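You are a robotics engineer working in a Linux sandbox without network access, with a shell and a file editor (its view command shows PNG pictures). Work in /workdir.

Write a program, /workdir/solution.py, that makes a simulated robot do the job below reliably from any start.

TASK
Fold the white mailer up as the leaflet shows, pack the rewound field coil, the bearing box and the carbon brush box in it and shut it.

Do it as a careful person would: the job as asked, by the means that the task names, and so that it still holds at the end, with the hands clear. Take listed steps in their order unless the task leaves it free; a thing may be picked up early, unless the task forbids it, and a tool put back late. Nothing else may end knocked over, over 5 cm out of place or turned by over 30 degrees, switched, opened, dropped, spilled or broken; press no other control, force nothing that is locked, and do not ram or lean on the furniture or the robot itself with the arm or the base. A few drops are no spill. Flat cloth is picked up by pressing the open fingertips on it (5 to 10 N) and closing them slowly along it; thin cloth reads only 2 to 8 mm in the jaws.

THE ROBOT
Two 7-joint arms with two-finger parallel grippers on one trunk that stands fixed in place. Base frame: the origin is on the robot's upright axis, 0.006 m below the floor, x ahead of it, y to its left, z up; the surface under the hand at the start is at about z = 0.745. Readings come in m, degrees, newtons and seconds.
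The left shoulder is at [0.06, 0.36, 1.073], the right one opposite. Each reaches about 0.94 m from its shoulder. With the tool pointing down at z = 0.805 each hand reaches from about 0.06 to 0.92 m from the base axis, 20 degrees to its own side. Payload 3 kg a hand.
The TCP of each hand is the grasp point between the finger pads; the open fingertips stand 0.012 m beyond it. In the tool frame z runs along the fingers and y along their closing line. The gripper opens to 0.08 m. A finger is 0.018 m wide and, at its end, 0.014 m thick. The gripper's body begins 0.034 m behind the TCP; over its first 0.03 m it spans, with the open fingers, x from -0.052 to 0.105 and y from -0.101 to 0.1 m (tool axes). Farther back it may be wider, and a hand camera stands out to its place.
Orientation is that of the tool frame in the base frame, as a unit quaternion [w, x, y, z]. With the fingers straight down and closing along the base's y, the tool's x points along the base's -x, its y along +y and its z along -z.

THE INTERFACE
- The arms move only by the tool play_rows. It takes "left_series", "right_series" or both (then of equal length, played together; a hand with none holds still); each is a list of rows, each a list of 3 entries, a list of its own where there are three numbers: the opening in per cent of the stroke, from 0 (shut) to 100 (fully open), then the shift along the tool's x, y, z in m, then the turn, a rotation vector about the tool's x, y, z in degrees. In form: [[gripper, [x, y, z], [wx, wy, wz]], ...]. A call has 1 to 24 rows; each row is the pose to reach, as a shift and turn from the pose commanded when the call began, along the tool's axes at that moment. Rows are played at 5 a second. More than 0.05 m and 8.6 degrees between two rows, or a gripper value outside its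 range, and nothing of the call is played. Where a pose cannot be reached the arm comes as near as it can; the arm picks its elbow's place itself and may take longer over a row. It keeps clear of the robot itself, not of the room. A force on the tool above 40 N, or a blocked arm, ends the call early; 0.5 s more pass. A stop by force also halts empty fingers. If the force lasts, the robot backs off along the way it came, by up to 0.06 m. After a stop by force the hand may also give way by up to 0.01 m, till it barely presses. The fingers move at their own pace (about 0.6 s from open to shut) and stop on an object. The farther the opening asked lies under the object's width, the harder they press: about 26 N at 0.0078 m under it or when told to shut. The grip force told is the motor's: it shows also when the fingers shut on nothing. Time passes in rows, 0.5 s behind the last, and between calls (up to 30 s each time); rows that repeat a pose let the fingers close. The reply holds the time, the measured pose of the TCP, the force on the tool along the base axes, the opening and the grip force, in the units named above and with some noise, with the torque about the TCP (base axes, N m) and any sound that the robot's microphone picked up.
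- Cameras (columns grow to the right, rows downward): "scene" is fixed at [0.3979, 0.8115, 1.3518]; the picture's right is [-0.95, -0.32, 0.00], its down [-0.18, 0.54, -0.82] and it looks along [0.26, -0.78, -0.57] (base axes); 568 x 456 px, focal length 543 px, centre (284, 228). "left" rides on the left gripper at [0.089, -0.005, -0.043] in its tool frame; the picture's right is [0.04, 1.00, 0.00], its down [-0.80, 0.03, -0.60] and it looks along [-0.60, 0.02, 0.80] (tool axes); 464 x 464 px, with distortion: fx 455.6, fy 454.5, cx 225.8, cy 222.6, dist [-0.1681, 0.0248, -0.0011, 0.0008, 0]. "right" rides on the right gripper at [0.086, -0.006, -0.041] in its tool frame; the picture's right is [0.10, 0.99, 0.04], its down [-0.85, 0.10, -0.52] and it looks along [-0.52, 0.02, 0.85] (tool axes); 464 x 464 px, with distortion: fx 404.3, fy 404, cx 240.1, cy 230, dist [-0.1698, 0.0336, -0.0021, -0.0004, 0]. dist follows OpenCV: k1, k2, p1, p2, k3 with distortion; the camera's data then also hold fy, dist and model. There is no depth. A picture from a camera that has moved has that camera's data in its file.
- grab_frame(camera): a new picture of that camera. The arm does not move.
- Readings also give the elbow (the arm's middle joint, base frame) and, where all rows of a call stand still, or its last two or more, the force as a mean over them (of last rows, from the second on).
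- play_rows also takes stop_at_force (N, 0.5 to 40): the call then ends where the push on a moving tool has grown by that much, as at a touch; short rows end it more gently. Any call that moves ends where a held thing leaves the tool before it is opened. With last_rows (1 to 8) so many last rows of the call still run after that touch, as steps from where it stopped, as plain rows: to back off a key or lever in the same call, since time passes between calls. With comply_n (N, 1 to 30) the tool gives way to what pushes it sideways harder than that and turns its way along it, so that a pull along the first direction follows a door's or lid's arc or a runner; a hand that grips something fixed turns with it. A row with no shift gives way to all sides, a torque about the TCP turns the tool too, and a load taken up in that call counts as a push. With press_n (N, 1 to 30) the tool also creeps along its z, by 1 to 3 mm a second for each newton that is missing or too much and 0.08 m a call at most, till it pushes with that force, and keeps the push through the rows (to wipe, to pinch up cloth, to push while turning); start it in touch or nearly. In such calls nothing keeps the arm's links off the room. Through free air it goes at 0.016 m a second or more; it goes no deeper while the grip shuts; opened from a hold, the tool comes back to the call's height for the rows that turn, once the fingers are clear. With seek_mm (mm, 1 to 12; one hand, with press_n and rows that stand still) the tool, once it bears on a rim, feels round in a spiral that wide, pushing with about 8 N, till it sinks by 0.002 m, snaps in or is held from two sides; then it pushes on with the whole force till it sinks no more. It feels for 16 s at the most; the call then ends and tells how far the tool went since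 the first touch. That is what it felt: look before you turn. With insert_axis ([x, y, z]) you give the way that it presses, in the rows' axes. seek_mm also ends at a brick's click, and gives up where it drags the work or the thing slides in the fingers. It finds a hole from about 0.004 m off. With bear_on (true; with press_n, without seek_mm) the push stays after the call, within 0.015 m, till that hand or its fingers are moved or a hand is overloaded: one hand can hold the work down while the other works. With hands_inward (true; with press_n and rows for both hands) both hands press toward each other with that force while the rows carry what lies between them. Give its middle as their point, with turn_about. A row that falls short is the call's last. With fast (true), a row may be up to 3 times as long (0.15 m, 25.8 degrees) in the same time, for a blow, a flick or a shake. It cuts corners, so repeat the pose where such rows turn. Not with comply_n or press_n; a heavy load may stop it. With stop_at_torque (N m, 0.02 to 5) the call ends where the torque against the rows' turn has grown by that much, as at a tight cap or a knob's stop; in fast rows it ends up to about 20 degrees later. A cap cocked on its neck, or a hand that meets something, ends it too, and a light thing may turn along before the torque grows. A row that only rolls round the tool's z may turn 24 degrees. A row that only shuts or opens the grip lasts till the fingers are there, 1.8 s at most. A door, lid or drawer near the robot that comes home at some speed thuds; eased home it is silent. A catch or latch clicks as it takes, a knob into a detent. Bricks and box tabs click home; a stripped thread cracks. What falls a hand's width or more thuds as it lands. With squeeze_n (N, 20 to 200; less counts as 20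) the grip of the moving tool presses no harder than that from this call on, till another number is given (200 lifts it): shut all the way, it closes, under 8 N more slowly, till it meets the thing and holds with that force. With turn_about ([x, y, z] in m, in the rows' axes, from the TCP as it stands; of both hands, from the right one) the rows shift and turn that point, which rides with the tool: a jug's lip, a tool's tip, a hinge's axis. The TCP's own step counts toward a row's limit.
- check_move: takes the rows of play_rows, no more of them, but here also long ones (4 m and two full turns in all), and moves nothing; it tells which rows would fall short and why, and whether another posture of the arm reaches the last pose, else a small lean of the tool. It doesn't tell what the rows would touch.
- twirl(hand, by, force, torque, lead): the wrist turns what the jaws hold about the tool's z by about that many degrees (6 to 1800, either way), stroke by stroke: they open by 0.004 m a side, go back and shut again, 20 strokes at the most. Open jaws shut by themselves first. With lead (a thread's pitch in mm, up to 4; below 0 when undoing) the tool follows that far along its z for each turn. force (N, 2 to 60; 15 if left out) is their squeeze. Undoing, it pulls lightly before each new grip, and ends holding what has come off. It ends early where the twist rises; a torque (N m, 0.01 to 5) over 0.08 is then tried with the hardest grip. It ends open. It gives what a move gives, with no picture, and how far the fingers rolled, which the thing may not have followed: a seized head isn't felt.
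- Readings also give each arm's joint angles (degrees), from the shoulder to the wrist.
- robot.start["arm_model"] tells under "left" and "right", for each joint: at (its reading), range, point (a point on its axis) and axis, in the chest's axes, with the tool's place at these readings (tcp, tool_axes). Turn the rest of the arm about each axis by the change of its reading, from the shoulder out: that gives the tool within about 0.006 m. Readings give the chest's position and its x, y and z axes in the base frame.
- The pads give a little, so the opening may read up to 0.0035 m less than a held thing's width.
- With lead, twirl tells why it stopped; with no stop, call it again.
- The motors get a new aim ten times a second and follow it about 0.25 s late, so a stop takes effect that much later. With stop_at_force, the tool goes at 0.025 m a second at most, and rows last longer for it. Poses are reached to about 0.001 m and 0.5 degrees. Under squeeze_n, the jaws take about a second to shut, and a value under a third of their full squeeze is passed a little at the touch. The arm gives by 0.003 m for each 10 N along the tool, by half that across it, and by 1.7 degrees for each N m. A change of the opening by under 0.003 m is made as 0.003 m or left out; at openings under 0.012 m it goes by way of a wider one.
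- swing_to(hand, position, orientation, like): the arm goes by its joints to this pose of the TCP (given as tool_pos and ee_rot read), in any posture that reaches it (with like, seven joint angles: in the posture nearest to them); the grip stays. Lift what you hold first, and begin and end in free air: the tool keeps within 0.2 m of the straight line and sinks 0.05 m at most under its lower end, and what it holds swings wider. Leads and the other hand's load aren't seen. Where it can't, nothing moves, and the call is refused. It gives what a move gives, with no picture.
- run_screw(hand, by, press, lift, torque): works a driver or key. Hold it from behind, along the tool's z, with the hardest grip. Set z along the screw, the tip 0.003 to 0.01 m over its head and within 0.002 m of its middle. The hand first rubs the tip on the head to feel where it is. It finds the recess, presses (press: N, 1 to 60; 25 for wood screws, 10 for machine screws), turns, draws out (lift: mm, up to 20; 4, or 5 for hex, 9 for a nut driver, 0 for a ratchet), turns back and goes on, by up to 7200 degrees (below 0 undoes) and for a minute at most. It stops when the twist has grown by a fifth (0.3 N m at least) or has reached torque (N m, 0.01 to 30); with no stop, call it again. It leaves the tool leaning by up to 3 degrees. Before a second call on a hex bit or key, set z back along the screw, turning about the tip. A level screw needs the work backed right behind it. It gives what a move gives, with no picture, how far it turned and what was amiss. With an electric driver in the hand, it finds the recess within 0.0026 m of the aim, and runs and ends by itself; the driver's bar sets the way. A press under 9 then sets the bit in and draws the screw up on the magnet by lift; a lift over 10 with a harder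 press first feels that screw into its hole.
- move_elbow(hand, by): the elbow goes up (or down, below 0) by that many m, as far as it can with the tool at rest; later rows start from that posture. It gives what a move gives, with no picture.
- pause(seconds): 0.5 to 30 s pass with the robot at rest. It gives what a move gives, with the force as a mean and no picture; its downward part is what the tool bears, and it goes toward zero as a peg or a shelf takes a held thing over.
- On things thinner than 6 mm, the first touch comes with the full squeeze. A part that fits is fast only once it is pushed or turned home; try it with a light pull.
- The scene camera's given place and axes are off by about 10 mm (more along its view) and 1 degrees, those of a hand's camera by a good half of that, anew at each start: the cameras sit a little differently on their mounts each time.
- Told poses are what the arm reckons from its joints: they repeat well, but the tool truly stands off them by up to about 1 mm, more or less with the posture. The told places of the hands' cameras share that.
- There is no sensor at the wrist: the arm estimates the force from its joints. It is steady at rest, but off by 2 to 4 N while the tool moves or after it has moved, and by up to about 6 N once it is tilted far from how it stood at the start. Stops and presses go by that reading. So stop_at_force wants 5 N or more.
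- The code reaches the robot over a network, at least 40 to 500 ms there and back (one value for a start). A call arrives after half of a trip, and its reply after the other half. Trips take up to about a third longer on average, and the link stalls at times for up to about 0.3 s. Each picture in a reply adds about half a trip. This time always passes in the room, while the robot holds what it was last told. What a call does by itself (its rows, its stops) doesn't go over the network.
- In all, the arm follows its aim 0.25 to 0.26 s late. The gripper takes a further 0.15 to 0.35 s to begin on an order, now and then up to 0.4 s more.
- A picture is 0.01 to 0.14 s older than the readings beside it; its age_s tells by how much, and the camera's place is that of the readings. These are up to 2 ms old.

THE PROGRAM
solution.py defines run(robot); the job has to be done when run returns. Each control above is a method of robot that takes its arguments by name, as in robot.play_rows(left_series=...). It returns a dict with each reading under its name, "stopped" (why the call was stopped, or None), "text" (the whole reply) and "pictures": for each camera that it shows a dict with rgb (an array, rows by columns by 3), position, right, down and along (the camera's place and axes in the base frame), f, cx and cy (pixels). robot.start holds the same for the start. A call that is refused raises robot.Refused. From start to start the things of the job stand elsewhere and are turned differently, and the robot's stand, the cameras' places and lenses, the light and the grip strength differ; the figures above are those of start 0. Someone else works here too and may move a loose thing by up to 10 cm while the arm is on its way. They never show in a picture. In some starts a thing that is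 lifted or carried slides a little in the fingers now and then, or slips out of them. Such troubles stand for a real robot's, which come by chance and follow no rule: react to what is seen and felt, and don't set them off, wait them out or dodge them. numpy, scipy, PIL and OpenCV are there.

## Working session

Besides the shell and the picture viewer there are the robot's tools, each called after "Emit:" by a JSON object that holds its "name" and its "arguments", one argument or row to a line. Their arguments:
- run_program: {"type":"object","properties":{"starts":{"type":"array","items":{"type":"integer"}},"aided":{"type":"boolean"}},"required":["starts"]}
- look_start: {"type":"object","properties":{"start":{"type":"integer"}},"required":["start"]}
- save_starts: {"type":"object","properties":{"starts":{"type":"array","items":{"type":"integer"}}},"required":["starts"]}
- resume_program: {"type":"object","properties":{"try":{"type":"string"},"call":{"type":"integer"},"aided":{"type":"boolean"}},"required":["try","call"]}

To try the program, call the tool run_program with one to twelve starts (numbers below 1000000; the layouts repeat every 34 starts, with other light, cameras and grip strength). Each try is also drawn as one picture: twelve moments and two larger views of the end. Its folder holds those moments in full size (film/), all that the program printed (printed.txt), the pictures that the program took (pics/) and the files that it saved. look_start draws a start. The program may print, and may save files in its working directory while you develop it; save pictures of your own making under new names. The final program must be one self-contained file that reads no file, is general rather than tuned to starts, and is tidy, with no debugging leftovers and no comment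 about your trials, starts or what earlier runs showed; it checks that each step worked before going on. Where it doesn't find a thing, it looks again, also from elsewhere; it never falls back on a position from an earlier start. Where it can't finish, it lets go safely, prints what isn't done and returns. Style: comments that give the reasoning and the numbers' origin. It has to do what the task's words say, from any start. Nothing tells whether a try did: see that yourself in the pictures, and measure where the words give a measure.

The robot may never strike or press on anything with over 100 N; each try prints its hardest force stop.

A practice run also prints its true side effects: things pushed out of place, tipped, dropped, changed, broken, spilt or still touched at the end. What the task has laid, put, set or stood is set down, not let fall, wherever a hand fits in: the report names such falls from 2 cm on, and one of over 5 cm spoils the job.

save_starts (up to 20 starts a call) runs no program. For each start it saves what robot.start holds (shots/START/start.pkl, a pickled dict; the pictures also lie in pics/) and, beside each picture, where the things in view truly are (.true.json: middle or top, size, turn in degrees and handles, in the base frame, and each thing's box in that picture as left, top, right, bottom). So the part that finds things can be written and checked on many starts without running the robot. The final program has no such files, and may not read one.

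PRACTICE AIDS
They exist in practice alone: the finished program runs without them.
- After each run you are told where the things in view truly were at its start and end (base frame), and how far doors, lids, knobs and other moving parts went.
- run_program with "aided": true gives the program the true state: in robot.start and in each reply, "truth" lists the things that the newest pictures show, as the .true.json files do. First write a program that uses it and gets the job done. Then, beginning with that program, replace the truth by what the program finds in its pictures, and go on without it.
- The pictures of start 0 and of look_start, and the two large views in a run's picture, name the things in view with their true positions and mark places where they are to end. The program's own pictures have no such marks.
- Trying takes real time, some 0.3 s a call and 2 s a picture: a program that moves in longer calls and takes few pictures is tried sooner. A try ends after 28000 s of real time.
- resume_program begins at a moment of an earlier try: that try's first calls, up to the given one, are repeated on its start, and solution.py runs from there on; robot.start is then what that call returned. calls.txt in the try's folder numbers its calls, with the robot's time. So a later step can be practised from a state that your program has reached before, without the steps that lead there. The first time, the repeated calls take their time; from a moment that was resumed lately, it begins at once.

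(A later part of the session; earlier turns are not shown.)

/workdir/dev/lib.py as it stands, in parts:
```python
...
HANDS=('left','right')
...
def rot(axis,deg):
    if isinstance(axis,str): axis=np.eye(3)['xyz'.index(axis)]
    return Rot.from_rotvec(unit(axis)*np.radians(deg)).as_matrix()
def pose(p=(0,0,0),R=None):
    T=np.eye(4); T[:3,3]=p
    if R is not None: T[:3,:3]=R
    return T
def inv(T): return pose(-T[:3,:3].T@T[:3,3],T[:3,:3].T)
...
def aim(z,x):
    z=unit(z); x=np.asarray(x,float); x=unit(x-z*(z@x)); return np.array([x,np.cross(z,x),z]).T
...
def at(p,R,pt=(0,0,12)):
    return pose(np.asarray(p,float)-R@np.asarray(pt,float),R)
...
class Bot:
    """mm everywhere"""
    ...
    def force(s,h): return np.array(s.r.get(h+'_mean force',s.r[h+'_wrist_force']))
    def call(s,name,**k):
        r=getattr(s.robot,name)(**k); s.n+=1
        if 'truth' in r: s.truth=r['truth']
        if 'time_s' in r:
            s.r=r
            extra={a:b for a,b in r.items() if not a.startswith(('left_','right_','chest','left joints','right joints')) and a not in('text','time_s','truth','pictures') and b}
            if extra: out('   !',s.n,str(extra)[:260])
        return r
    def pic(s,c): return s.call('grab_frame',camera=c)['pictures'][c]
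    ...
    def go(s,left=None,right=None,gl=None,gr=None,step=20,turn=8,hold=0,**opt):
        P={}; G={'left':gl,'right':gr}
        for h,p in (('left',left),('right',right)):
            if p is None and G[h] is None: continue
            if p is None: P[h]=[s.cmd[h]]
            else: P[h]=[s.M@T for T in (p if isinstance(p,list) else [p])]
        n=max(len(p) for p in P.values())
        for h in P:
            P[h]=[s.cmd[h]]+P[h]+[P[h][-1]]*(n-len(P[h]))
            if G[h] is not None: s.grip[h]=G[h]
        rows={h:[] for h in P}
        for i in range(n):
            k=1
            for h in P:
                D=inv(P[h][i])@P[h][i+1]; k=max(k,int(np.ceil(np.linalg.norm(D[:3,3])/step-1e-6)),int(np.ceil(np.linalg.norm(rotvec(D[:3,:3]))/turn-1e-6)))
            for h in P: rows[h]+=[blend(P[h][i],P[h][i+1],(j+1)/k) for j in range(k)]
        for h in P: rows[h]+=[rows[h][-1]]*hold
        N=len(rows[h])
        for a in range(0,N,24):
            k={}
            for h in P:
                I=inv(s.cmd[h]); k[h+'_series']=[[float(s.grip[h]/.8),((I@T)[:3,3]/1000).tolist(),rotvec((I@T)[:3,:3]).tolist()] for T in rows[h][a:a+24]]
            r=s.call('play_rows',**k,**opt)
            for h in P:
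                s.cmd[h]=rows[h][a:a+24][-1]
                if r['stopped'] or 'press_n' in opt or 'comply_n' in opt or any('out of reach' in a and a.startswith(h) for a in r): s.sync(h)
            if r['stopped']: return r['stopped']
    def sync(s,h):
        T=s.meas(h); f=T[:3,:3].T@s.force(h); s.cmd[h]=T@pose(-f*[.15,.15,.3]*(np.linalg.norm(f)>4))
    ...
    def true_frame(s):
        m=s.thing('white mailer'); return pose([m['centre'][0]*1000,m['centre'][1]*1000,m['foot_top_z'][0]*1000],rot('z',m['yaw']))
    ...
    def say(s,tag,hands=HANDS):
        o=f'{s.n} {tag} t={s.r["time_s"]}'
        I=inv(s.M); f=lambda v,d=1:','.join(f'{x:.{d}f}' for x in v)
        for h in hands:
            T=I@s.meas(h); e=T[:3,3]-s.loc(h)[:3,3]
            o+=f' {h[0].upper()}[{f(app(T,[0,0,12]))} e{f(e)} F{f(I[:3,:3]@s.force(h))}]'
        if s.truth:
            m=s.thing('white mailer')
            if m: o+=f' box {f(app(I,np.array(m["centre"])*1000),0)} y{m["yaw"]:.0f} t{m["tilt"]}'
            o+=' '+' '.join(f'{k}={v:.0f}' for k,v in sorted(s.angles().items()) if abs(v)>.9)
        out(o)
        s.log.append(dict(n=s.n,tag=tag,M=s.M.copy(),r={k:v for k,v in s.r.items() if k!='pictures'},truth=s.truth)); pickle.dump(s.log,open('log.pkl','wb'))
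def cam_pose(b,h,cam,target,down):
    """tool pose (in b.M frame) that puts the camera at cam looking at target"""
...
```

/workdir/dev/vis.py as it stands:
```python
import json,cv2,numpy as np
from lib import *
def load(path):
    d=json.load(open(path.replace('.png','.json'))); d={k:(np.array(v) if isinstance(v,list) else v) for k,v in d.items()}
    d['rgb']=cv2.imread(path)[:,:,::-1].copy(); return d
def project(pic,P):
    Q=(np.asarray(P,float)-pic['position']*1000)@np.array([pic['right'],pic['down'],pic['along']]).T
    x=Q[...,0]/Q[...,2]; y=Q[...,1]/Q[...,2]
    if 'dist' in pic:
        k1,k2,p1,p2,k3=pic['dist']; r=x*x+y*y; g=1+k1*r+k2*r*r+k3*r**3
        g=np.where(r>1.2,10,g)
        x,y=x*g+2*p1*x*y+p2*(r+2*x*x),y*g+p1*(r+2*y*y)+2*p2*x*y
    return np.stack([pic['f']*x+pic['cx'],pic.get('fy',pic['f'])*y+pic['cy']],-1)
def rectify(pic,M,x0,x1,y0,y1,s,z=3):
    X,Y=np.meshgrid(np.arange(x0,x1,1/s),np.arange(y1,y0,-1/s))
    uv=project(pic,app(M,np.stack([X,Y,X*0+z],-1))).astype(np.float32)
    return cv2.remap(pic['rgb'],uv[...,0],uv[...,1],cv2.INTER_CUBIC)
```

```bash
cd /workdir && python3 - <<'E'
s=open('dev/lib.py').read()
s=s.replace("""            if G[h] is not None: s.grip[h]=G[h]
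""","""            if G[h] is None: G[h]=s.grip[h]
            G[h]=[s.grip[h]]+list(G[h])+[G[h][-1]]*(n-len(G[h])) if isinstance(G[h],list) else [G[h]]*(n+1)
            s.grip[h]=G[h][-1]
        gs={h:[] for h in P}
""")
s=s.replace("""for j in range(k)]
        for h in P: rows[h]+=[rows[h][-1]]*hold""","""for j in range(k)]; gs[h]+=[G[h][i]+(G[h][i+1]-G[h][i])*(j+1)/k for j in range(k)]
        for h in P: rows[h]+=[rows[h][-1]]*hold; gs[h]+=[gs[h][-1]]*hold""")
s=s.replace("float(s.grip[h]/.8)","float(np.clip(g/.8,0,100))").replace("for T in rows[h][a:a+24]]","for T,g in zip(rows[h][a:a+24],gs[h][a:a+24])]")
s=s.replace("F{f(I[:3,:3]@s.force(h))}]'","F{f(I[:3,:3]@s.force(h))} g{s.r[h+\"_gripper_width\"]*1000:.1f}/{s.r[h+\"_gripper_force\"]:.0f}]'")
open('dev/lib.py','w').write(s)
E
cat > solution.py <<'E'
import sys; sys.path.insert(0,'/workdir/dev')
from lib import *
def run(robot):
    b=Bot(robot); b.M=b.true_frame()
    R0=aim([0,0,-1],[1,0,0]); X=40
    inner=[0,-47,12]
    P=lambda z,a,y=-40:at([X,y,z],rot('x',a)@R0,inner)
    b.go(right=P(60,1.5),step=40,left=cam_pose(b,'left',np.array([-190,-150,170.]),[X,-90,10],[1,0,0]))
    b.go(right=P(10,1.5)); b.go(right=P(-2,1.5),step=4,hold=2); b.say('down',['right'])
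    b.go(gr=74,hold=3); b.say('close',['right'])
    for a,g in ((-4,71),(-10,68),(-16,65),(-22,61),(-28,57)):
        b.go(right=P(-2,a),gr=g,turn=3); b.say(f'a{a}',['right'])
    for c in ('left','right'): b.pic(c)
    b.go(gr=80,hold=3); b.say('open',['right'])
    b.go(right=P(80,-28)); b.say('up',['right'])
    for i in range(2): b.call('pause',seconds=10); b.say('wait',[])
E
```

```text
(no output)
```

Emit:
{"name": "run_program", "arguments": {
  "starts": [3],
  "aided": true
}}

```text
start 3: the program ran to its end; ended at 39 s after 15 calls; force stops 0; side effects: none; picture: runs/010_start3/film.png
truly, at the start (base frame, m): white mailer middle [0.573, 0.029, 0.738], turned -86.0 degrees; rewound field coil middle [0.665, 0.396, 0.746], turned -65.0 degrees; white mailer inside top [0.577, 0.029, 0.739], turned -86.0 degrees; bearing box middle [0.654, -0.335, 0.745], turned 16.0 degrees; carbon brush box middle [0.542, -0.275, 0.745], turned -79.0 degrees; white mailer left inner wall middle [0.56, 0.228, 0.738], turned to 0.0 degrees (shut 90.0, open 0.0); white mailer left wall top middle [0.562, 0.193, 0.738], turned to 0.0 degrees (shut 90.0, open 0.0); white mailer left outer wall middle [0.565, 0.159, 0.738], turned to 0.0 degrees (shut 90.0, open 0.0); white mailer left front ear middle [0.474, 0.145, 0.738], turned to -0.0 degrees (shut 90.0, open 0.0); white mailer left back ear middle [0.657, 0.157, 0.738], turned to 0.0 degrees (shut 90.0, open 0.0); white mailer right inner wall middle [0.587, -0.17, 0.738], turned to 0.0 degrees (shut 90.0, open 0.0); white mailer right wall top middle [0.585, -0.136, 0.738], turned to 0.0 degrees (shut 90.0, open 0.0); white mailer right outer wall middle [0.582, -0.101, 0.738],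 turned to 0.0 degrees (shut 90.0, open 0.0); white mailer right front ear middle [0.49, -0.099, 0.738], turned to -0.0 degrees (shut 90.0, open 0.0); white mailer right back ear middle [0.673, -0.087, 0.738], turned to 0.0 degrees (shut 90.0, open 0.0); white mailer left lid wing middle [0.751, 0.152, 0.738], turned to 0.0 degrees (shut 90.0, open 0.0)
truly, at the end (base frame, m): white mailer middle [0.583, 0.032, 0.738], turned -86.0 degrees; rewound field coil middle [0.665, 0.396, 0.746], turned -65.0 degrees; white mailer inside top [0.587, 0.032, 0.739], turned -86.0 degrees; bearing box middle [0.654, -0.335, 0.745], turned 16.0 degrees; white mailer front wall middle [0.49, 0.025, 0.738], turned to 0.1 degrees (shut 90.0, open 0.0); white mailer right front ear middle [0.501, -0.097, 0.738], turned to 0.0 degrees (shut 90.0, open 0.0); white mailer right outer wall middle [0.593, -0.098, 0.738], turned to 0.0 degrees (shut 90.0, open 0.0); white mailer left front ear middle [0.482, 0.147, 0.738], turned to 0.1 degrees (shut 90.0, open 0.0); white mailer right wall top middle [0.595, -0.133, 0.738], turned to -0.0 degrees (shut 90.0, open 0.0); white mailer right inner wall middle [0.598, -0.167, 0.738], turned to -0.0 degrees (shut 90.0, open 0.0); white mailer back wall middle [0.676, 0.039, 0.738], turned to -0.0 degrees (shut 90.0, open 0.0); white mailer left outer wall middle [0.573, 0.161, 0.738], turned to 0.0 degrees (shut 90.0, open 0.0); white mailer right back ear middle [0.683, -0.083, 0.738], turned to 0.0 degrees (shut 90.0, open 0.0); white mailer left wall top middle [0.57, 0.196, 0.738], turned to 0.0 degrees (shut 90.0, open 0.0); white mailer left inner wall middle [0.567, 0.23, 0.738], turned to 0.0 degrees (shut 90.0, open 0.0); white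 mailer left back ear middle [0.665, 0.161, 0.738], turned to 0.0 degrees (shut 90.0, open 0.0)
truly, parts that move: white mailer left inner wall turns from 90 (shut) to 0 (open) degrees: 0 at the start, 0 to 0 on the way, 0 at the end; white mailer left wall top turns from 90 (shut) to 0 (open) degrees: 0 at the start, 0 to 0 on the way, 0 at the end; white mailer left outer wall turns from 90 (shut) to 0 (open) degrees: 0 at the start, 0 to 0 on the way, 0 at the end; white mailer left front ear turns from 90 (shut) to 0 (open) degrees: -0 at the start, -0 to 0.1 on the way, 0.1 at the end; white mailer left back ear turns from 90 (shut) to 0 (open) degrees: 0 at the start, 0 to 0 on the way, 0 at the end; white mailer right inner wall turns from 90 (shut) to 0 (open) degrees: 0 at the start, 0 to 0 on the way, -0 at the end; white mailer right wall top turns from 90 (shut) to 0 (open) degrees: 0 at the start, 0 to 0 on the way, -0 at the end; white mailer right outer wall turns from 90 (shut) to 0 (open) degrees: 0 at the start, 0 to 0 on the way, 0 at the end
```

```bash
/workdir/last
```

```text
/workdir/runs/010_start3/
3 down t=6.0 R[40.0,-86.3,2.3 e0.0,0.6,5.5 F1.0,-2.3,14.6 g79.6/0] box 0,1,2 y-86 t0 
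4 close t=7.7 R[40.2,-85.8,2.3 e0.2,1.1,5.5 F0.8,-0.4,12.6 g74.5/2] box 0,2,2 y-86 t0 
5 a-4 t=8.7 R[40.1,-85.3,5.4 e0.1,1.3,4.2 F2.8,-0.6,10.8 g73.4/6] box 0,2,2 y-86 t0 F=6
6 a-10 t=9.8 R[39.6,-85.6,10.0 e-0.3,0.5,3.8 F0.7,-3.6,11.5 g67.0/0] box -1,4,2 y-86 t0 
7 a-16 t=10.7 R[39.9,-83.1,14.5 e-0.1,1.9,3.6 F2.1,-1.2,11.0 g63.4/0] box -1,4,2 y-86 t0 
8 a-22 t=12.2 R[39.7,-81.2,18.7 e-0.3,2.2,3.2 F-0.3,-0.5,7.5 g60.1/0] box -1,3,2 y-86 t0 
9 a-28 t=13.6 R[39.8,-79.6,22.5 e-0.2,1.8,2.5 F1.0,0.2,7.1 g56.9/0] box -1,2,2 y-86 t0 
12 open t=16.4 R[38.1,-80.1,26.6 e-1.9,1.1,6.6 F-0.5,-4.8,8.4 g78.5/0] box -2,9,2 y-86 t0 
13 up t=17.9 R[40.5,-81.2,102.1 e0.5,0.3,0.0 F-1.2,-0.3,0.3 g79.9/0] box -2,10,2 y-86 t0 
14 wait t=28.5 box -2,10,2 y-86 t0 
15 wait t=39.0 box -2,10,2 y-86 t0 
```

```bash
cd /workdir && cat > show <<'E'
#!/usr/bin/env python3
import sys,glob,cv2,numpy as np,os
a=sys.argv[1:]
ds=sorted(glob.glob('/workdir/runs/*/'),key=lambda d:int(os.path.basename(d[:-1]).split('_')[0]))
d=ds[-1]; sc=1; cols=3; sel=None
for x in a:
    if x.startswith('r'): d=[q for q in ds if int(os.path.basename(q[:-1]).split('_')[0])==int(x[1:])][0]
    elif x.startswith('s'): sc=float(x[1:])
    elif x.startswith('c'): cols=int(x[1:])
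    else: sel=x
fs=[f for f in sorted(glob.glob(d+'pics/*.png')) if not os.path.basename(f).startswith('000')]
if sel: fs=eval('fs[%s]'%sel) if ':' in sel else [fs[int(i)] for i in sel.split(',')]
ims=[]
for f in fs:
    i=cv2.imread(f)
    if 'scene' not in f: i=i[::-1,::-1]
    i=cv2.resize(i,(int(464*sc*i.shape[1]/i.shape[0]),int(464*sc)),interpolation=cv2.INTER_CUBIC); cv2.putText(i,os.path.basename(f)[:-4],(3,15),0,.5,(0,255,255),1); ims.append(i)
rows=[np.hstack(ims[i:i+cols]) for i in range(0,len(ims),cols)]; W=max(r.shape[1] for r in rows)
cv2.imwrite('/workdir/tmp/a.png',np.vstack([np.pad(r,((0,0),(0,W-r.shape[1]),(0,0))) for r in rows])); print(d,len(fs))
E
chmod +x show; ./show s1.5
```

```text
/workdir/runs/010_start3/ 2
```

View /workdir/tmp/a.png

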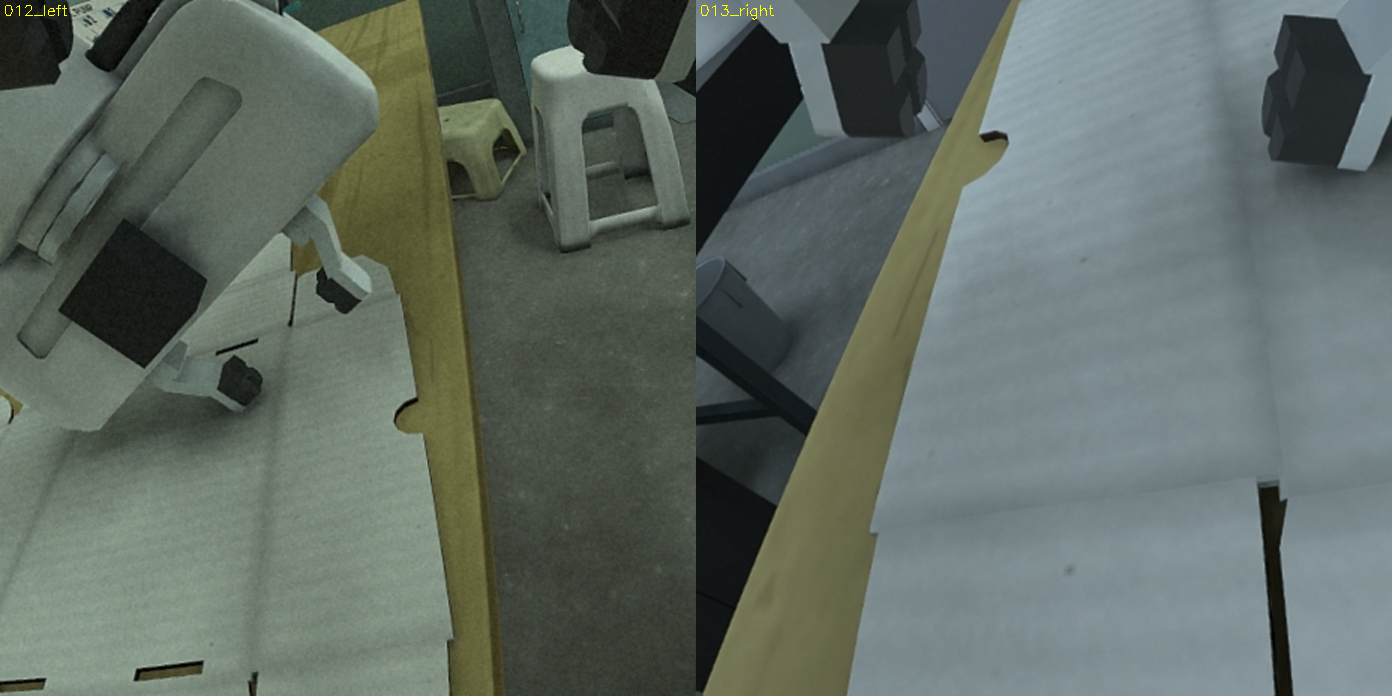

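```bash
cd /workdir && cat > solution.py <<'E'
import sys; sys.path.insert(0,'/workdir/dev')
from lib import *
def run(robot):
    b=Bot(robot); b.M=b.true_frame()
    RL=rot('y',-17)@rot('x',-15)@aim([0,0,-1],[0,1,0])
    RR=rot('x',45)@aim([0,0,-1],[0,-1,0]); pad=[-9,0,12]; X=30
    b.go(left=[at([-150,0,150],aim([0,0,-1],[-1,0,0])),at([0,60,100],RL)],gl=0,gr=0,step=40)
    b.go(left=at([0,60,15],RL)); b.go(left=at([0,60,5],RL),step=5); b.say('down',['left'])
    b.go(left=at([0,0,5],RL),step=10); b.say('drag',['left'])
    b.go(left=at([0,0,20],RL)); b.M=b.true_frame()
    b.go(left=at([-10,10,15],RL),right=at([X,-150,100],RR,pad),step=40)
    b.go(left=at([-10,10,-2],RL),step=5); b.go(right=at([X,-150,-15],RR,pad)); b.go(right=at([X,-118,-15],RR,pad),hold=2); b.say('under')
    def arc(a,r=50): return at([X,-61.5-r*np.cos(np.radians(a))-1.5*np.sin(np.radians(a)),1.5+r*np.sin(np.radians(a))],RR,pad)
    for a in (-10,-5,0,5,10,20,30,-15,20,40,60,30,0,30,60,75,90,80,70,60,40,20,60,90,105,120,90,70,50,30):
        b.go(right=arc(a),step=8,hold=2); b.say(f'a{a}',['right'])
    for i in range(3): b.call('pause',seconds=10); b.say('wait',[])
E
```

```text
(no output)
```

Emit:
{"name": "run_program", "arguments": {
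  "starts": [3],
  "aided": true
}}

```text
start 3: the program ran to its end; ended at 95 s after 42 calls; force stops 0; side effects: mb box is still touched; picture: runs/011_start3/film.png
truly, at the start (base frame, m): white mailer middle [0.573, 0.029, 0.738], turned -86.0 degrees; rewound field coil middle [0.665, 0.396, 0.746], turned -65.0 degrees; white mailer inside top [0.577, 0.029, 0.739], turned -86.0 degrees; bearing box middle [0.654, -0.335, 0.745], turned 16.0 degrees; carbon brush box middle [0.542, -0.275, 0.745], turned -79.0 degrees; white mailer left inner wall middle [0.56, 0.228, 0.738], turned to 0.0 degrees (shut 90.0, open 0.0); white mailer left wall top middle [0.562, 0.193, 0.738], turned to 0.0 degrees (shut 90.0, open 0.0); white mailer left outer wall middle [0.565, 0.159, 0.738], turned to 0.0 degrees (shut 90.0, open 0.0); white mailer left front ear middle [0.474, 0.145, 0.738], turned to -0.0 degrees (shut 90.0, open 0.0); white mailer left back ear middle [0.657, 0.157, 0.738], turned to 0.0 degrees (shut 90.0, open 0.0); white mailer right inner wall middle [0.587, -0.17, 0.738], turned to 0.0 degrees (shut 90.0, open 0.0); white mailer right wall top middle [0.585, -0.136, 0.738], turned to 0.0 degrees (shut 90.0, open 0.0); white mailer right outer wall middle [0.582, -0.101, 0.738], turned to 0.0 degrees (shut 90.0, open 0.0); white mailer right front ear middle [0.49, -0.099, 0.738], turned to -0.0 degrees (shut 90.0, open 0.0); white mailer right back ear middle [0.673, -0.087, 0.738], turned to 0.0 degrees (shut 90.0, open 0.0); white mailer left lid wing middle [0.751, 0.152, 0.738], turned to 0.0 degrees (shut 90.0, open 0.0)
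truly, at the end (base frame, m): white mailer middle [0.523, 0.02, 0.738], turned -82.0 degrees; rewound field coil middle [0.665, 0.396, 0.746], turned -65.0 degrees; white mailer inside top [0.527, 0.021, 0.739], turned -82.0 degrees; white mailer front wall middle [0.446, 0.009, 0.765], turned to 59.3 degrees (shut 90.0, open 0.0); white mailer back wall middle [0.615, 0.033, 0.738], turned to 0.0 degrees (shut 90.0, open 0.0); white mailer right front ear middle [0.464, -0.112, 0.764], turned to 0.0 degrees (shut 90.0, open 0.0); white mailer left outer wall middle [0.504, 0.149, 0.738], turned to 0.0 degrees (shut 90.0, open 0.0); white mailer left back ear middle [0.596, 0.154, 0.738], turned to 0.0 degrees (shut 90.0, open 0.0); white mailer left front ear middle [0.429, 0.13, 0.764], turned to 0.0 degrees (shut 90.0, open 0.0); white mailer right outer wall middle [0.541, -0.109, 0.738], turned to 0.1 degrees (shut 90.0, open 0.0); white mailer left wall top middle [0.499, 0.183, 0.738], turned to -0.0 degrees (shut 90.0, open 0.0); white mailer lid middle [0.705, 0.046, 0.738], turned to -0.0 degrees (shut 90.0, open 0.0); white mailer left inner wall middle [0.494, 0.217, 0.738], turned to -0.0 degrees (shut 90.0, open 0.0); white mailer left lid wing middle [0.691, 0.156, 0.738], turned to 0.0 degrees (shut 90.0, open 0.0); white mailer right lid wing middle [0.722, -0.063, 0.738], turned to 0.0 degrees (shut 90.0, open 0.0); white mailer tuck flap middle [0.792, 0.059, 0.738], turned to 0.0 degrees (shut 90.0, open 0.0)
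truly, parts that move: white mailer left inner wall turns from 90 (shut) to 0 (open) degrees: 0 at the start, 0 to 0 on the way, -0 at the end; white mailer left wall top turns from 90 (shut) to 0 (open) degrees: 0 at the start, 0 to 0 on the way, -0 at the end; white mailer left outer wall turns from 90 (shut) to 0 (open) degrees: 0 at the start, 0 to 0.1 on the way, 0 at the end; white mailer left front ear turns from 90 (shut) to 0 (open) degrees: -0 at the start, -0 to -0 on the way, 0 at the end; white mailer left back ear turns from 90 (shut) to 0 (open) degrees: 0 at the start, 0 to 0 on the way, 0 at the end; white mailer right inner wall turns from 90 (shut) to 0 (open) degrees: 0 at the start, 0 to 0 on the way, 0 at the end; white mailer right wall top turns from 90 (shut) to 0 (open) degrees: 0 at the start, 0 to 0 on the way, -0 at the end; white mailer right outer wall turns from 90 (shut) to 0 (open) degrees: 0 at the start, 0 to 0.1 on the way, 0.1 at the end
```

```bash
/workdir/last
```

```text
/workdir/runs/011_start3/
3 down t=7.8 L[1.2,60.1,8.3 e1.2,0.0,3.3 F-2.4,-1.6,5.9 g0.0/19] box 1,1,2 y-86 t0 
4 drag t=9.5 L[0.4,1.9,8.6 e0.4,1.8,3.6 F0.6,3.9,7.2 g0.0/19] box 4,-51,2 y-82 t0 
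9 under t=18.3 L[-9.8,10.2,6.5 e0.3,0.1,8.5 F-5.7,-7.4,20.1 g0.0/18] R[29.9,-125.0,-21.3 e-0.1,-0.6,0.1 F-1.2,0.6,2.0 g0.0/20] box 0,0,2 y-82 t0 
10 a-10 t=19.6 R[30.0,-118.4,-13.8 e0.0,-1.6,-0.2 F-0.4,-3.4,0.8 g0.0/20] box 0,1,2 y-82 t0 F=3
11 a-5 t=20.8 R[30.0,-118.6,-9.0 e0.0,-1.1,0.2 F-0.7,-1.2,0.0 g0.0/20] box 0,1,2 y-82 t0 F=8
12 a0 t=21.9 R[29.8,-118.8,-5.2 e-0.2,-0.9,-0.3 F-0.3,-1.4,-0.4 g0.0/20] box 0,1,2 y-82 t0 F=10
13 a5 t=23.1 R[30.4,-118.6,-1.1 e0.4,-0.8,-0.6 F-0.5,-1.5,-1.5 g0.0/21] box 1,1,2 y-82 t0 F=13
14 a10 t=24.2 R[30.1,-117.6,2.7 e0.1,-0.3,-1.1 F0.7,-2.3,-2.2 g0.0/20] box 1,1,2 y-82 t0 F=16
15 a20 t=25.6 R[30.5,-115.9,11.8 e0.5,-0.5,-0.4 F0.5,-2.5,-2.3 g0.0/20] box 1,1,2 y-82 t0 F=24
16 a30 t=27.0 R[30.1,-112.5,20.1 e0.2,-0.6,-0.0 F0.5,-2.4,-3.2 g0.0/20] box 1,1,2 y-82 t0 F=32
17 a-15 t=28.9 R[30.2,-116.1,-18.0 e0.3,-0.4,-0.2 F-0.2,1.1,2.4 g0.0/20] box 1,2,2 y-82 t0 F=9
18 a20 t=30.7 R[30.6,-115.7,11.8 e0.6,-0.3,-0.4 F-0.4,-1.9,-0.6 g0.0/20] box 1,2,2 y-82 t0 F=24
19 a40 t=32.2 R[30.0,-107.5,26.7 e0.0,-0.4,-0.6 F0.4,-1.7,-2.7 g0.0/21] box 1,2,2 y-82 t0 F=39
20 a60 t=33.8 R[29.9,-95.1,38.4 e-0.1,-0.9,-0.0 F0.5,-4.5,-1.1 g0.0/21] box 1,2,2 y-82 t0 F=58
21 a30 t=35.5 R[30.4,-112.2,20.1 e0.4,-0.3,-0.0 F-0.6,-0.8,0.0 g0.0/20] box 1,2,2 y-82 t0 F=32
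22 a0 t=37.3 R[30.4,-118.3,-5.1 e0.5,-0.4,-0.2 F0.8,0.4,0.2 g0.0/21] box 1,2,2 y-82 t0 F=26
23 a30 t=39.1 R[29.8,-112.1,20.0 e-0.2,-0.2,-0.1 F1.3,0.7,0.3 g0.0/21] box 1,2,2 y-82 t0 F=32
24 a60 t=40.8 R[30.3,-95.6,38.3 e0.3,-1.4,-0.1 F1.1,-2.0,0.1 g0.0/21] box 1,2,2 y-82 t0 F=57
25 a75 t=42.2 R[29.9,-84.1,43.4 e-0.1,-1.8,-0.0 F1.4,-3.9,0.8 g0.0/20] box 1,2,2 y-82 t0 F=71
26 a90 t=43.5 R[30.1,-71.0,46.1 e0.1,-1.6,1.0 F0.8,-3.6,1.7 g0.0/20] box 1,2,2 y-82 t0 F=86
27 a80 t=44.9 R[30.1,-78.8,44.7 e0.2,-0.7,0.3 F1.8,-2.5,1.5 g0.0/21] box 1,2,2 y-82 t0 F=78
28 a70 t=46.3 R[29.9,-87.3,42.0 e-0.0,-0.9,-0.1 F1.2,-1.8,0.5 g0.0/20] box 1,2,2 y-82 t0 F=67
29 a60 t=47.6 R[30.6,-94.9,38.8 e0.6,-0.7,0.4 F1.9,-1.0,1.0 g0.0/20] box 1,2,2 y-82 t0 F=58
30 a40 t=49.2 R[30.6,-107.2,27.7 e0.6,-0.1,0.4 F0.4,0.4,2.7 g0.0/20] box 1,2,2 y-82 t0 F=42
31 a20 t=50.7 R[30.0,-115.5,12.4 e0.0,-0.1,0.2 F-0.2,0.4,2.2 g0.0/21] box 1,2,2 y-82 t0 F=42
32 a60 t=52.7 R[30.3,-94.6,38.4 e0.3,-0.5,-0.0 F1.0,-0.9,1.6 g0.0/21] box 1,2,2 y-82 t0 F=58
33 a90 t=54.5 R[29.8,-70.3,45.7 e-0.2,-1.0,0.6 F0.7,-3.1,1.3 g0.0/20] box 1,2,2 y-82 t0 F=87
34 a105 t=55.8 R[30.0,-57.1,44.1 e0.1,-0.8,0.7 F0.4,-2.9,2.2 g0.0/20] box 1,2,2 y-82 t0 F=102
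35 a120 t=57.2 R[30.4,-45.2,39.8 e0.4,-1.0,1.4 F0.1,-3.1,3.3 g0.0/20] box 1,2,2 y-82 t0 F=117
36 a90 t=58.9 R[30.0,-70.6,45.4 e-0.0,-1.2,0.3 F1.7,-1.3,1.5 g0.0/20] box 1,2,2 y-82 t0 F=87
37 a70 t=60.5 R[30.0,-86.9,42.7 e0.0,-0.5,0.6 F-0.3,-0.3,1.9 g0.0/20] box 1,2,2 y-82 t0 F=68
38 a50 t=62.0 R[30.4,-101.0,34.0 e0.5,0.1,0.6 F-1.2,1.3,1.3 g0.0/20] box 1,2,2 y-82 t0 F=59
39 a30 t=63.6 R[30.1,-112.4,20.2 e0.2,-0.5,0.1 F0.7,0.1,1.6 g0.0/21] box 1,2,2 y-82 t0 F=59
40 wait t=74.2 box 1,2,2 y-82 t0 F=59
41 wait t=84.7 box 1,2,2 y-82 t0 F=59
42 wait t=95.2 box 1,2,2 y-82 t0 F=59
```

```bash
cd /workdir && cat >> dev/lib.py <<'E'
def resume(robot,run,call):
    """state of the Bot as logged at that call of an earlier try"""
    import glob
    b=Bot(robot); L=[l for l in pickle.load(open(glob.glob(f'/workdir/runs/{run:03d}_*/log.pkl')[0],'rb')) if l['n']<=call][-1]
    b.M=L['M']; b.n=call
    if 'cmd' in L and L['n']==call: b.cmd=L['cmd']; b.grip=L['grip']
    else:
        for h in HANDS: b.sync(h)
    return b
E
sed -i 's/tag=tag,M=s.M.copy(),/tag=tag,M=s.M.copy(),cmd=dict(s.cmd),grip=dict(s.grip),/' dev/lib.py
cat > solution.py <<'E'
import sys; sys.path.insert(0,'/workdir/dev')
from lib import *
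def run(robot):
    b=resume(robot,11,39)
    RL=rot('y',-17)@rot('x',-15)@aim([0,0,-1],[0,1,0])
    RR=rot('x',35)@aim([0,0,-1],[0,-1,0]); X=50
    b.go(left=[at([-10,10,20],RL),at([-60,35,20],RL),at([-60,35,0],RL)])
    def arc(a,r=50):
        c,s=np.cos(np.radians(a)),np.sin(np.radians(a))
        return at([X,-61.5-r*c-1.5*s,1.5+r*s-1.5*c],RR,[-9 if a<125 else 9,0,12])
    cur=30
    for a in (135,50,150,50,165,50,175,50,183,50,183,50):
        b.go(right=[arc(x) for x in np.linspace(cur,a,12)[1:]],hold=2); b.say(f'a{a}',['right']); cur=a
    for i in range(2): b.call('pause',seconds=30); b.say('wait',[])
E
```

```text
(no output)
```

Emit:
{"name": "resume_program", "arguments": {
  "try": "011_start3",
  "call": 39,
  "aided": true
}}

```text
start 3: the program ran to its end; ended at 167 s after 15 calls; force stops 2, the hardest at 50 N; side effects: mb box is still touched; picture: runs/012_start3/film.png
truly, at the start (base frame, m): white mailer middle [0.573, 0.029, 0.738], turned -86.0 degrees; rewound field coil middle [0.665, 0.396, 0.746], turned -65.0 degrees; white mailer inside top [0.577, 0.029, 0.739], turned -86.0 degrees; bearing box middle [0.654, -0.335, 0.745], turned 16.0 degrees; carbon brush box middle [0.542, -0.275, 0.745], turned -79.0 degrees; white mailer left inner wall middle [0.56, 0.228, 0.738], turned to 0.0 degrees (shut 90.0, open 0.0); white mailer left wall top middle [0.562, 0.193, 0.738], turned to 0.0 degrees (shut 90.0, open 0.0); white mailer left outer wall middle [0.565, 0.159, 0.738], turned to 0.0 degrees (shut 90.0, open 0.0); white mailer left front ear middle [0.474, 0.145, 0.738], turned to -0.0 degrees (shut 90.0, open 0.0); white mailer left back ear middle [0.657, 0.157, 0.738], turned to 0.0 degrees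 (shut 90.0, open 0.0); white mailer right inner wall middle [0.587, -0.17, 0.738], turned to 0.0 degrees (shut 90.0, open 0.0); white mailer right wall top middle [0.585, -0.136, 0.738], turned to 0.0 degrees (shut 90.0, open 0.0); white mailer right outer wall middle [0.582, -0.101, 0.738], turned to 0.0 degrees (shut 90.0, open 0.0); white mailer right front ear middle [0.49, -0.099, 0.738], turned to -0.0 degrees (shut 90.0, open 0.0); white mailer right back ear middle [0.673, -0.087, 0.738], turned to 0.0 degrees (shut 90.0, open 0.0); white mailer left lid wing middle [0.751, 0.152, 0.738], turned to 0.0 degrees (shut 90.0, open 0.0)
truly, at the end (base frame, m): white mailer middle [0.587, 0.032, 0.738], turned -47.0 degrees; rewound field coil middle [0.665, 0.396, 0.746], turned -65.0 degrees; white mailer inside top [0.59, 0.034, 0.739], turned -47.0 degrees; white mailer left outer wall middle [0.498, 0.126, 0.738], turned to 0.4 degrees (shut 90.0, open 0.0); white mailer left back ear middle [0.57, 0.184, 0.738], turned to 0.3 degrees (shut 90.0, open 0.0); white mailer left wall top middle [0.474, 0.151, 0.738], turned to -0.0 degrees (shut 90.0, open 0.0); white mailer left front ear middle [0.45, 0.07, 0.766], turned to 0.0 degrees (shut 90.0, open 0.0); white mailer back wall middle [0.655, 0.096, 0.738], turned to -0.0 degrees (shut 90.0, open 0.0); white mailer front wall middle [0.533, -0.019, 0.767], turned to 66.4 degrees (shut 90.0, open 0.0); white mailer left inner wall middle [0.451, 0.176, 0.739], turned to -0.0 degrees (shut 90.0, open 0.0); white mailer left lid wing middle [0.646, 0.239, 0.738], turned to 0.3 degrees (shut 90.0, open 0.0); white mailer lid middle [0.721, 0.158, 0.738], turned to 0.0 degrees (shut 90.0, open 0.0); white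 mailer right outer wall middle [0.676, -0.063, 0.738], turned to 0.0 degrees (shut 90.0, open 0.0); white mailer right back ear middle [0.738, 0.006, 0.738], turned to 0.0 degrees (shut 90.0, open 0.0); white mailer right front ear middle [0.618, -0.108, 0.766], turned to 0.0 degrees (shut 90.0, open 0.0); white mailer right lid wing middle [0.798, 0.079, 0.738], turned to 0.0 degrees (shut 90.0, open 0.0)
truly, parts that move: white mailer left inner wall turns from 90 (shut) to 0 (open) degrees: 0 at the start, 0 to 0 on the way, -0 at the end; white mailer left wall top turns from 90 (shut) to 0 (open) degrees: 0 at the start, 0 to 0 on the way, -0 at the end; white mailer left outer wall turns from 90 (shut) to 0 (open) degrees: 0 at the start, 0 to 0.5 on the way, 0.4 at the end; white mailer left front ear turns from 90 (shut) to 0 (open) degrees: -0 at the start, -0 to -0 on the way, 0 at the end; white mailer left back ear turns from 90 (shut) to 0 (open) degrees: 0 at the start, 0 to 0.3 on the way, 0.3 at the end; white mailer right inner wall turns from 90 (shut) to 0 (open) degrees: 0 at the start, 0 to 0 on the way, 0 at the end; white mailer right wall top turns from 90 (shut) to 0 (open) degrees: 0 at the start, 0 to 0 on the way, 0 at the end; white mailer right outer wall turns from 90 (shut) to 0 (open) degrees: 0 at the start, 0 to 0.1 on the way, 0 at the end
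```

```bash
/workdir/last; ls /workdir/runs; head -3 /workdir/runs/012*/calls.txt;  tail -3 /workdir/runs/012*/calls.txt
```

```text
/workdir/runs/012_start3/
   ! 40 {'stopped': 'stopped in row 5 (left hand): the force on the tool passed its limit at 40 N (the readings are from after the stop); the commanded pose is now the measured one', 'stops so far': '1, the hardest at 40 N', 'stopped in row 5 (left hand)': 'the force 
   ! 41 {'stops so far': '1, the hardest at 40 N'}
41 a135 t=68.9 R[50.7,-19.4,43.5 e0.7,0.4,0.4 F2.1,-2.2,2.8 g0.0/20] box 4,21,2 y-72 t0 F=118
   ! 42 {'stops so far': '1, the hardest at 40 N'}
42 a50 t=72.3 R[49.8,-102.0,33.9 e-0.2,0.1,0.2 F-0.1,-0.1,2.6 g0.0/20] box 4,21,2 y-71 t0 F=63
   ! 43 {'stops so far': '1, the hardest at 40 N'}
43 a150 t=75.6 R[50.2,-10.6,34.8 e0.2,0.9,1.8 F0.6,-0.9,5.5 g0.0/20] box 6,33,2 y-65 t0 F=117
   ! 44 {'stops so far': '1, the hardest at 40 N'}
44 a50 t=79.0 R[49.7,-101.8,33.4 e-0.3,0.4,-0.3 F-0.6,0.6,1.0 g0.0/21] box 5,32,2 y-65 t0 F=64
   ! 45 {'stops so far': '1, the hardest at 40 N'}
45 a165 t=82.3 R[49.2,-6.5,22.8 e-0.8,-0.3,1.7 F0.9,-1.6,7.5 g0.0/20] box 7,40,2 y-60 t0 F=120
   ! 46 {'stops so far': '1, the hardest at 40 N'}
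46 a50 t=85.7 R[50.0,-102.0,33.7 e0.0,0.1,-0.0 F-0.2,0.9,2.7 g0.0/20] box 7,42,2 y-59 t0 F=66
   ! 47 {'stops so far': '1, the hardest at 40 N'}
47 a175 t=89.1 R[49.8,-4.3,14.9 e-0.2,0.1,2.4 F1.9,-2.5,8.8 g0.0/20] box 7,50,2 y-54 t0 F=113
   ! 48 {'stops so far': '1, the hardest at 40 N'}
48 a50 t=92.4 R[50.6,-101.4,33.7 e0.6,0.7,-0.0 F0.3,-1.1,1.8 g0.0/20] box 7,50,2 y-54 t0 F=66
   ! 49 {'stops so far': '1, the hardest at 40 N'}
49 a183 t=95.8 R[50.8,-4.1,6.0 e0.9,0.0,0.4 F2.0,-0.6,5.5 g0.0/21] box 7,54,2 y-52 t0 F=116
   ! 50 {'stops so far': '1, the hardest at 40 N'}
50 a50 t=99.2 R[50.5,-102.0,34.2 e0.5,0.2,0.5 F0.1,0.3,1.4 g0.0/20] box 7,54,2 y-52 t0 F=66
   ! 51 {'stopped': 'stopped in row 13 (right hand): the force on the tool passed its limit at 50 N (the readings are from after the stop); the commanded pose is now the measured one', 'stops so far': '2, the hardest at 50 N', 'stopped in row 13 (right hand)': 'the fo
51 a183 t=102.2 R[44.8,-4.7,28.9 e0.0,0.0,0.0 F2.7,-0.6,1.4 g9.7/0] box -1,66,2 y-48 t0 F=85
   ! 52 {'stops so far': '2, the hardest at 50 N'}
52 a50 t=105.5 R[50.5,-101.8,33.7 e0.5,0.3,-0.0 F0.3,0.7,2.6 g0.0/0] box -2,67,2 y-47 t0 F=66
   ! 53 {'stops so far': '2, the hardest at 50 N'}
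53 wait t=136.1 box -2,67,2 y-47 t0 F=66
   ! 54 {'stops so far': '2, the hardest at 50 N'}
54 wait t=166.6 box -2,67,2 y-47 t0 F=66
003_start0
004_start21
005_start21
006_start21
007_start3
008_start3
009_start3
010_start3
011_start3
012_start3
1 5.3 s play_rows
2 6.8 s play_rows
3 7.8 s play_rows
52 105.5 s play_rows
53 136.1 s pause
54 166.6 s pause
```

```bash
cd /workdir && sed -i "s/'chest','left joints'/'chest','stops so far','stopped in','left joints'/" dev/lib.py && python3 - <<'E'
s=open('solution.py').read()
s=s.replace("b.go(left=[at([-10,10,20],RL),at([-60,35,20],RL),at([-60,35,0],RL)])","b.go(left=[at([-10,10,20],RL),at([-15,45,12],RL)]); b.go(left=at([-15,45,-2],RL),step=3); b.say('hold')")
s=s.replace("X=50","X=30").replace("(135,50,150,50,165,50,175,50,183,50,183,50)","(135,50,150,50,165,50,175,50)")
open('solution.py','w').write(s)
E
```

```text
(no output)
```

Emit:
{"name": "resume_program", "arguments": {
  "try": "011_start3",
  "call": 39,
  "aided": true
}}

```text
start 3: the program ran to its end; ended at 154 s after 12 calls; force stops 2, the hardest at 43 N; side effects: mb box is still touched; picture: runs/013_start3/film.png
truly, at the start (base frame, m): white mailer middle [0.573, 0.029, 0.738], turned -86.0 degrees; rewound field coil middle [0.665, 0.396, 0.746], turned -65.0 degrees; white mailer inside top [0.577, 0.029, 0.739], turned -86.0 degrees; bearing box middle [0.654, -0.335, 0.745], turned 16.0 degrees; carbon brush box middle [0.542, -0.275, 0.745], turned -79.0 degrees; white mailer left inner wall middle [0.56, 0.228, 0.738], turned to 0.0 degrees (shut 90.0, open 0.0); white mailer left wall top middle [0.562, 0.193, 0.738], turned to 0.0 degrees (shut 90.0, open 0.0); white mailer left outer wall middle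 [0.565, 0.159, 0.738], turned to 0.0 degrees (shut 90.0, open 0.0); white mailer left front ear middle [0.474, 0.145, 0.738], turned to -0.0 degrees (shut 90.0, open 0.0); white mailer left back ear middle [0.657, 0.157, 0.738], turned to 0.0 degrees (shut 90.0, open 0.0); white mailer right inner wall middle [0.587, -0.17, 0.738], turned to 0.0 degrees (shut 90.0, open 0.0); white mailer right wall top middle [0.585, -0.136, 0.738], turned to 0.0 degrees (shut 90.0, open 0.0); white mailer right outer wall middle [0.582, -0.101, 0.738], turned to 0.0 degrees (shut 90.0, open 0.0); white mailer right front ear middle [0.49, -0.099, 0.738], turned to -0.0 degrees (shut 90.0, open 0.0); white mailer right back ear middle [0.673, -0.087, 0.738], turned to 0.0 degrees (shut 90.0, open 0.0); white mailer left lid wing middle [0.751, 0.152, 0.738], turned to 0.0 degrees (shut 90.0, open 0.0)
truly, at the end (base frame, m): white mailer middle [0.538, 0.021, 0.738], turned -76.0 degrees; rewound field coil middle [0.665, 0.396, 0.746], turned -65.0 degrees; white mailer inside top [0.541, 0.022, 0.739], turned -76.0 degrees; white mailer back wall middle [0.628, 0.043, 0.738], turned to 0.0 degrees (shut 90.0, open 0.0); white mailer front wall middle [0.473, 0.005, 0.769], turned to 81.2 degrees (shut 90.0, open 0.0); white mailer left outer wall middle [0.507, 0.147, 0.738], turned to 0.4 degrees (shut 90.0, open 0.0); white mailer left back ear middle [0.598, 0.162, 0.738], turned to 0.1 degrees (shut 90.0, open 0.0); white mailer right front ear middle [0.496, -0.114, 0.767], turned to -14.2 degrees (shut 90.0, open 0.0); white mailer left front ear middle [0.438, 0.122, 0.767], turned to -14.2 degrees (shut 90.0, open 0.0); white mailer lid middle [0.717, 0.065, 0.738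], turned to -0.0 degrees (shut 90.0, open 0.0); white mailer left wall top middle [0.498, 0.181, 0.738], turned to -0.0 degrees (shut 90.0, open 0.0); white mailer right outer wall middle [0.568, -0.105, 0.738], turned to 0.2 degrees (shut 90.0, open 0.0); white mailer left lid wing middle [0.691, 0.172, 0.738], turned to 0.0 degrees (shut 90.0, open 0.0); white mailer left inner wall middle [0.49, 0.215, 0.739], turned to -0.0 degrees (shut 90.0, open 0.0); white mailer right lid wing middle [0.744, -0.042, 0.738], turned to 0.0 degrees (shut 90.0, open 0.0); white mailer tuck flap middle [0.802, 0.086, 0.738], turned to 0.0 degrees (shut 90.0, open 0.0)
truly, parts that move: white mailer left inner wall turns from 90 (shut) to 0 (open) degrees: 0 at the start, 0 to 0 on the way, -0 at the end; white mailer left wall top turns from 90 (shut) to 0 (open) degrees: 0 at the start, 0 to 0 on the way, -0 at the end; white mailer left outer wall turns from 90 (shut) to 0 (open) degrees: 0 at the start, 0 to 0.4 on the way, 0.4 at the end; white mailer left front ear turns from 90 (shut) to 0 (open) degrees: -0 at the start, -29 to -0 on the way, -14.2 at the end; white mailer left back ear turns from 90 (shut) to 0 (open) degrees: 0 at the start, 0 to 0.1 on the way, 0.1 at the end; white mailer right inner wall turns from 90 (shut) to 0 (open) degrees: 0 at the start, 0 to 0 on the way, 0 at the end; white mailer right wall top turns from 90 (shut) to 0 (open) degrees: 0 at the start, 0 to 0 on the way, 0 at the end; white mailer right outer wall turns from 90 (shut) to 0 (open) degrees: 0 at the start, 0 to 0.2 on the way, 0.2 at the end
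```

```bash
/workdir/last
```

```text
/workdir/runs/013_start3/
41 hold t=66.3 L[-17.3,44.0,6.5 e-2.3,-1.0,8.5 F-6.8,-10.2,31.2 g0.0/18] R[29.9,-112.7,20.3 e0.1,-0.2,0.1 F0.6,0.3,1.4 g0.0/20] box -1,2,2 y-82 t0 F=59
42 a135 t=69.9 R[30.8,-20.8,43.7 e0.8,-1.0,0.6 F1.7,-2.6,2.9 g0.0/20] box -1,2,2 y-82 t0 F=135 lfe=-1 rfe=-1
43 a50 t=73.2 R[30.4,-102.1,34.3 e0.4,0.0,0.6 F0.7,-0.1,1.1 g0.0/21] box -1,2,2 y-82 t0 F=69 lfe=-1 rfe=-1
   ! 44 {'stopped': 'stopped in row 11 (left hand): the force on the tool passed its limit at 40 N (the readings are from after the stop); the commanded pose is now the measured one'}
44 a150 t=75.8 R[30.0,-35.3,41.4 e0.0,0.0,0.0 F-1.4,0.5,2.6 g0.0/21] box -0,4,2 y-82 t0 F=126 lfe=-1 rfe=-1
45 a50 t=79.2 R[31.0,-102.8,33.9 e1.0,-0.6,0.2 F-0.5,0.0,1.8 g0.0/20] box 1,8,2 y-79 t0 F=71 lfe=-1 rfe=-1
46 a165 t=82.5 R[31.3,-9.3,26.7 e1.4,-3.0,5.6 F4.4,-11.7,20.7 g0.0/20] box 3,14,2 y-77 t0 F=148 lfe=-29 rfe=-29
47 a50 t=85.9 R[31.3,-102.7,33.9 e1.3,-0.5,0.2 F-0.4,0.2,2.3 g0.0/20] box 3,13,2 y-77 t0 F=78 lfe=-11 rfe=-11
   ! 48 {'stopped': 'stopped in row 14 (right hand): the force on the tool passed its limit at 43 N (the readings are from after the stop); the commanded pose is now the measured one'}
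48 a175 t=89.1 R[34.1,-7.4,28.1 e1.0,-5.6,10.1 F6.7,-15.2,35.9 g8.6/0] box 1,16,2 y-76 t0 F=146 lfe=-27 rfe=-27
49 a50 t=92.5 R[27.9,-107.3,41.3 e-2.0,-5.2,7.6 F0.4,-1.5,1.9 g0.0/0] box 2,17,2 y-76 t0 F=81 lfe=-14 rfe=-14
50 wait t=123.0 box 2,17,2 y-76 t0 F=81 lfe=-14 rfe=-14
51 wait t=153.6 box 2,17,2 y-76 t0 F=81 lfe=-14 rfe=-14
```

```bash
cd /workdir/dev && cat >> vis.py <<'E'
def truth_of(i):
    T={}
    for c in ('scene','left','right'):
        for t in json.load(open(f'/workdir/shots/{i}/pics/000_{c}.true.json'))['things']: T[t['name']]=t
    return T
E
python3 -c "
from vis import *
ims=[]
for i in range(24):
    T=truth_of(i); z=T['white mailer']['foot_top_z'][0]*1000
    im=rectify(load(f'../shots/{i}/pics/000_scene.png'),pose([0,0,z],rot('z',-90)),-700,700,200,1150,.3,0).copy()
    for x in (300,400,500,900): cv2.line(im,(0,int((1150-x)*.3)),(999,int((1150-x)*.3)),(0,255,255),1)
    cv2.line(im,(210,0),(210,999),(0,255,255),1)
    cv2.putText(im,str(i),(3,18),0,.6,(255,0,0),2); ims.append(im)
cv2.imwrite('../tmp/a.png',np.vstack([np.hstack(ims[r*4:r*4+4]) for r in range(6)])[:,:,::-1])
for i in range(24):
    s=pickle.load(open(f'../shots/{i}/start.pkl','rb')); o=[]
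    for h in HANDS:
        q=s[h+'_ee_rot']; T=pose(np.array(s[h+'_tool_pos'])*1000,Rot.from_quat([q[1],q[2],q[3],q[0]]).as_matrix()); p=s['pictures'][h]
        C=inv(T)@pose(p['position']*1000,aim(p['along'],p['right']))
        o+=[T[:3,3].round().astype(int),C[:3,3].round().astype(int),C[:3,2].round(2),round(p['f'])]
    if i<12: print(i,*o)
"
```

```text
0 [ 574  261 1038] [ 89  -5 -43] [-0.6   0.02  0.8 ] 456 [ 506 -170  984] [ 86  -6 -42] [-0.52  0.02  0.85] 404
1 [ 482  224 1054] [ 91  -4 -42] [-0.58  0.06  0.81] 397 [ 538 -176 1013] [ 89  -4 -45] [-0.62 -0.04  0.79] 396
2 [587 315 988] [ 92  -2 -41] [-0.49 -0.04  0.87] 395 [ 513 -244 1022] [ 87   2 -46] [-0.51  0.02  0.86] 365
3 [ 540  259 1006] [ 89   0 -47] [-0.53 -0.01  0.85] 415 [ 590 -264 1035] [ 92  -4 -45] [-0.62  0.05  0.78] 436
4 [515 119 987] [ 90   3 -43] [-0.61 -0.04  0.79] 372 [ 522 -292 1064] [ 91  -6 -44] [-0.62 -0.02  0.79] 398
5 [ 507  147 1076] [ 93   3 -46] [-0.5  -0.    0.87] 445 [ 511 -306 1022] [ 85  -7 -42] [-0.59 -0.04  0.8 ] 437
6 [ 490  307 1068] [ 91   5 -45] [-0.55 -0.02  0.83] 386 [ 567 -180 1085] [ 86   6 -47] [-0.61  0.02  0.79] 412
7 [ 548  331 1009] [ 85  -3 -44] [-0.59  0.04  0.81] 367 [ 604 -166 1004] [ 94  -4 -47] [-0.58 -0.01  0.81] 376
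8 [591 344 999] [ 93  -4 -45] [-0.62  0.05  0.78] 420 [ 624 -221  968] [ 93   0 -45] [-0.54  0.05  0.84] 428
9 [ 483  396 1072] [ 86  -4 -43] [-0.6 -0.   0.8] 366 [557 -27 975] [ 90   1 -44] [-0.61  0.06  0.79] 424
10 [ 524  157 1065] [ 90  -7 -42] [-0.5  -0.04  0.87] 443 [ 567 -215  986] [ 92   3 -46] [-0.54  0.04  0.84] 416
11 [ 408   52 1091] [ 86   5 -45] [-0.59  0.02  0.81] 434 [ 585 -353 1085] [ 83  -3 -44] [-0.62 -0.06  0.78] 392
```

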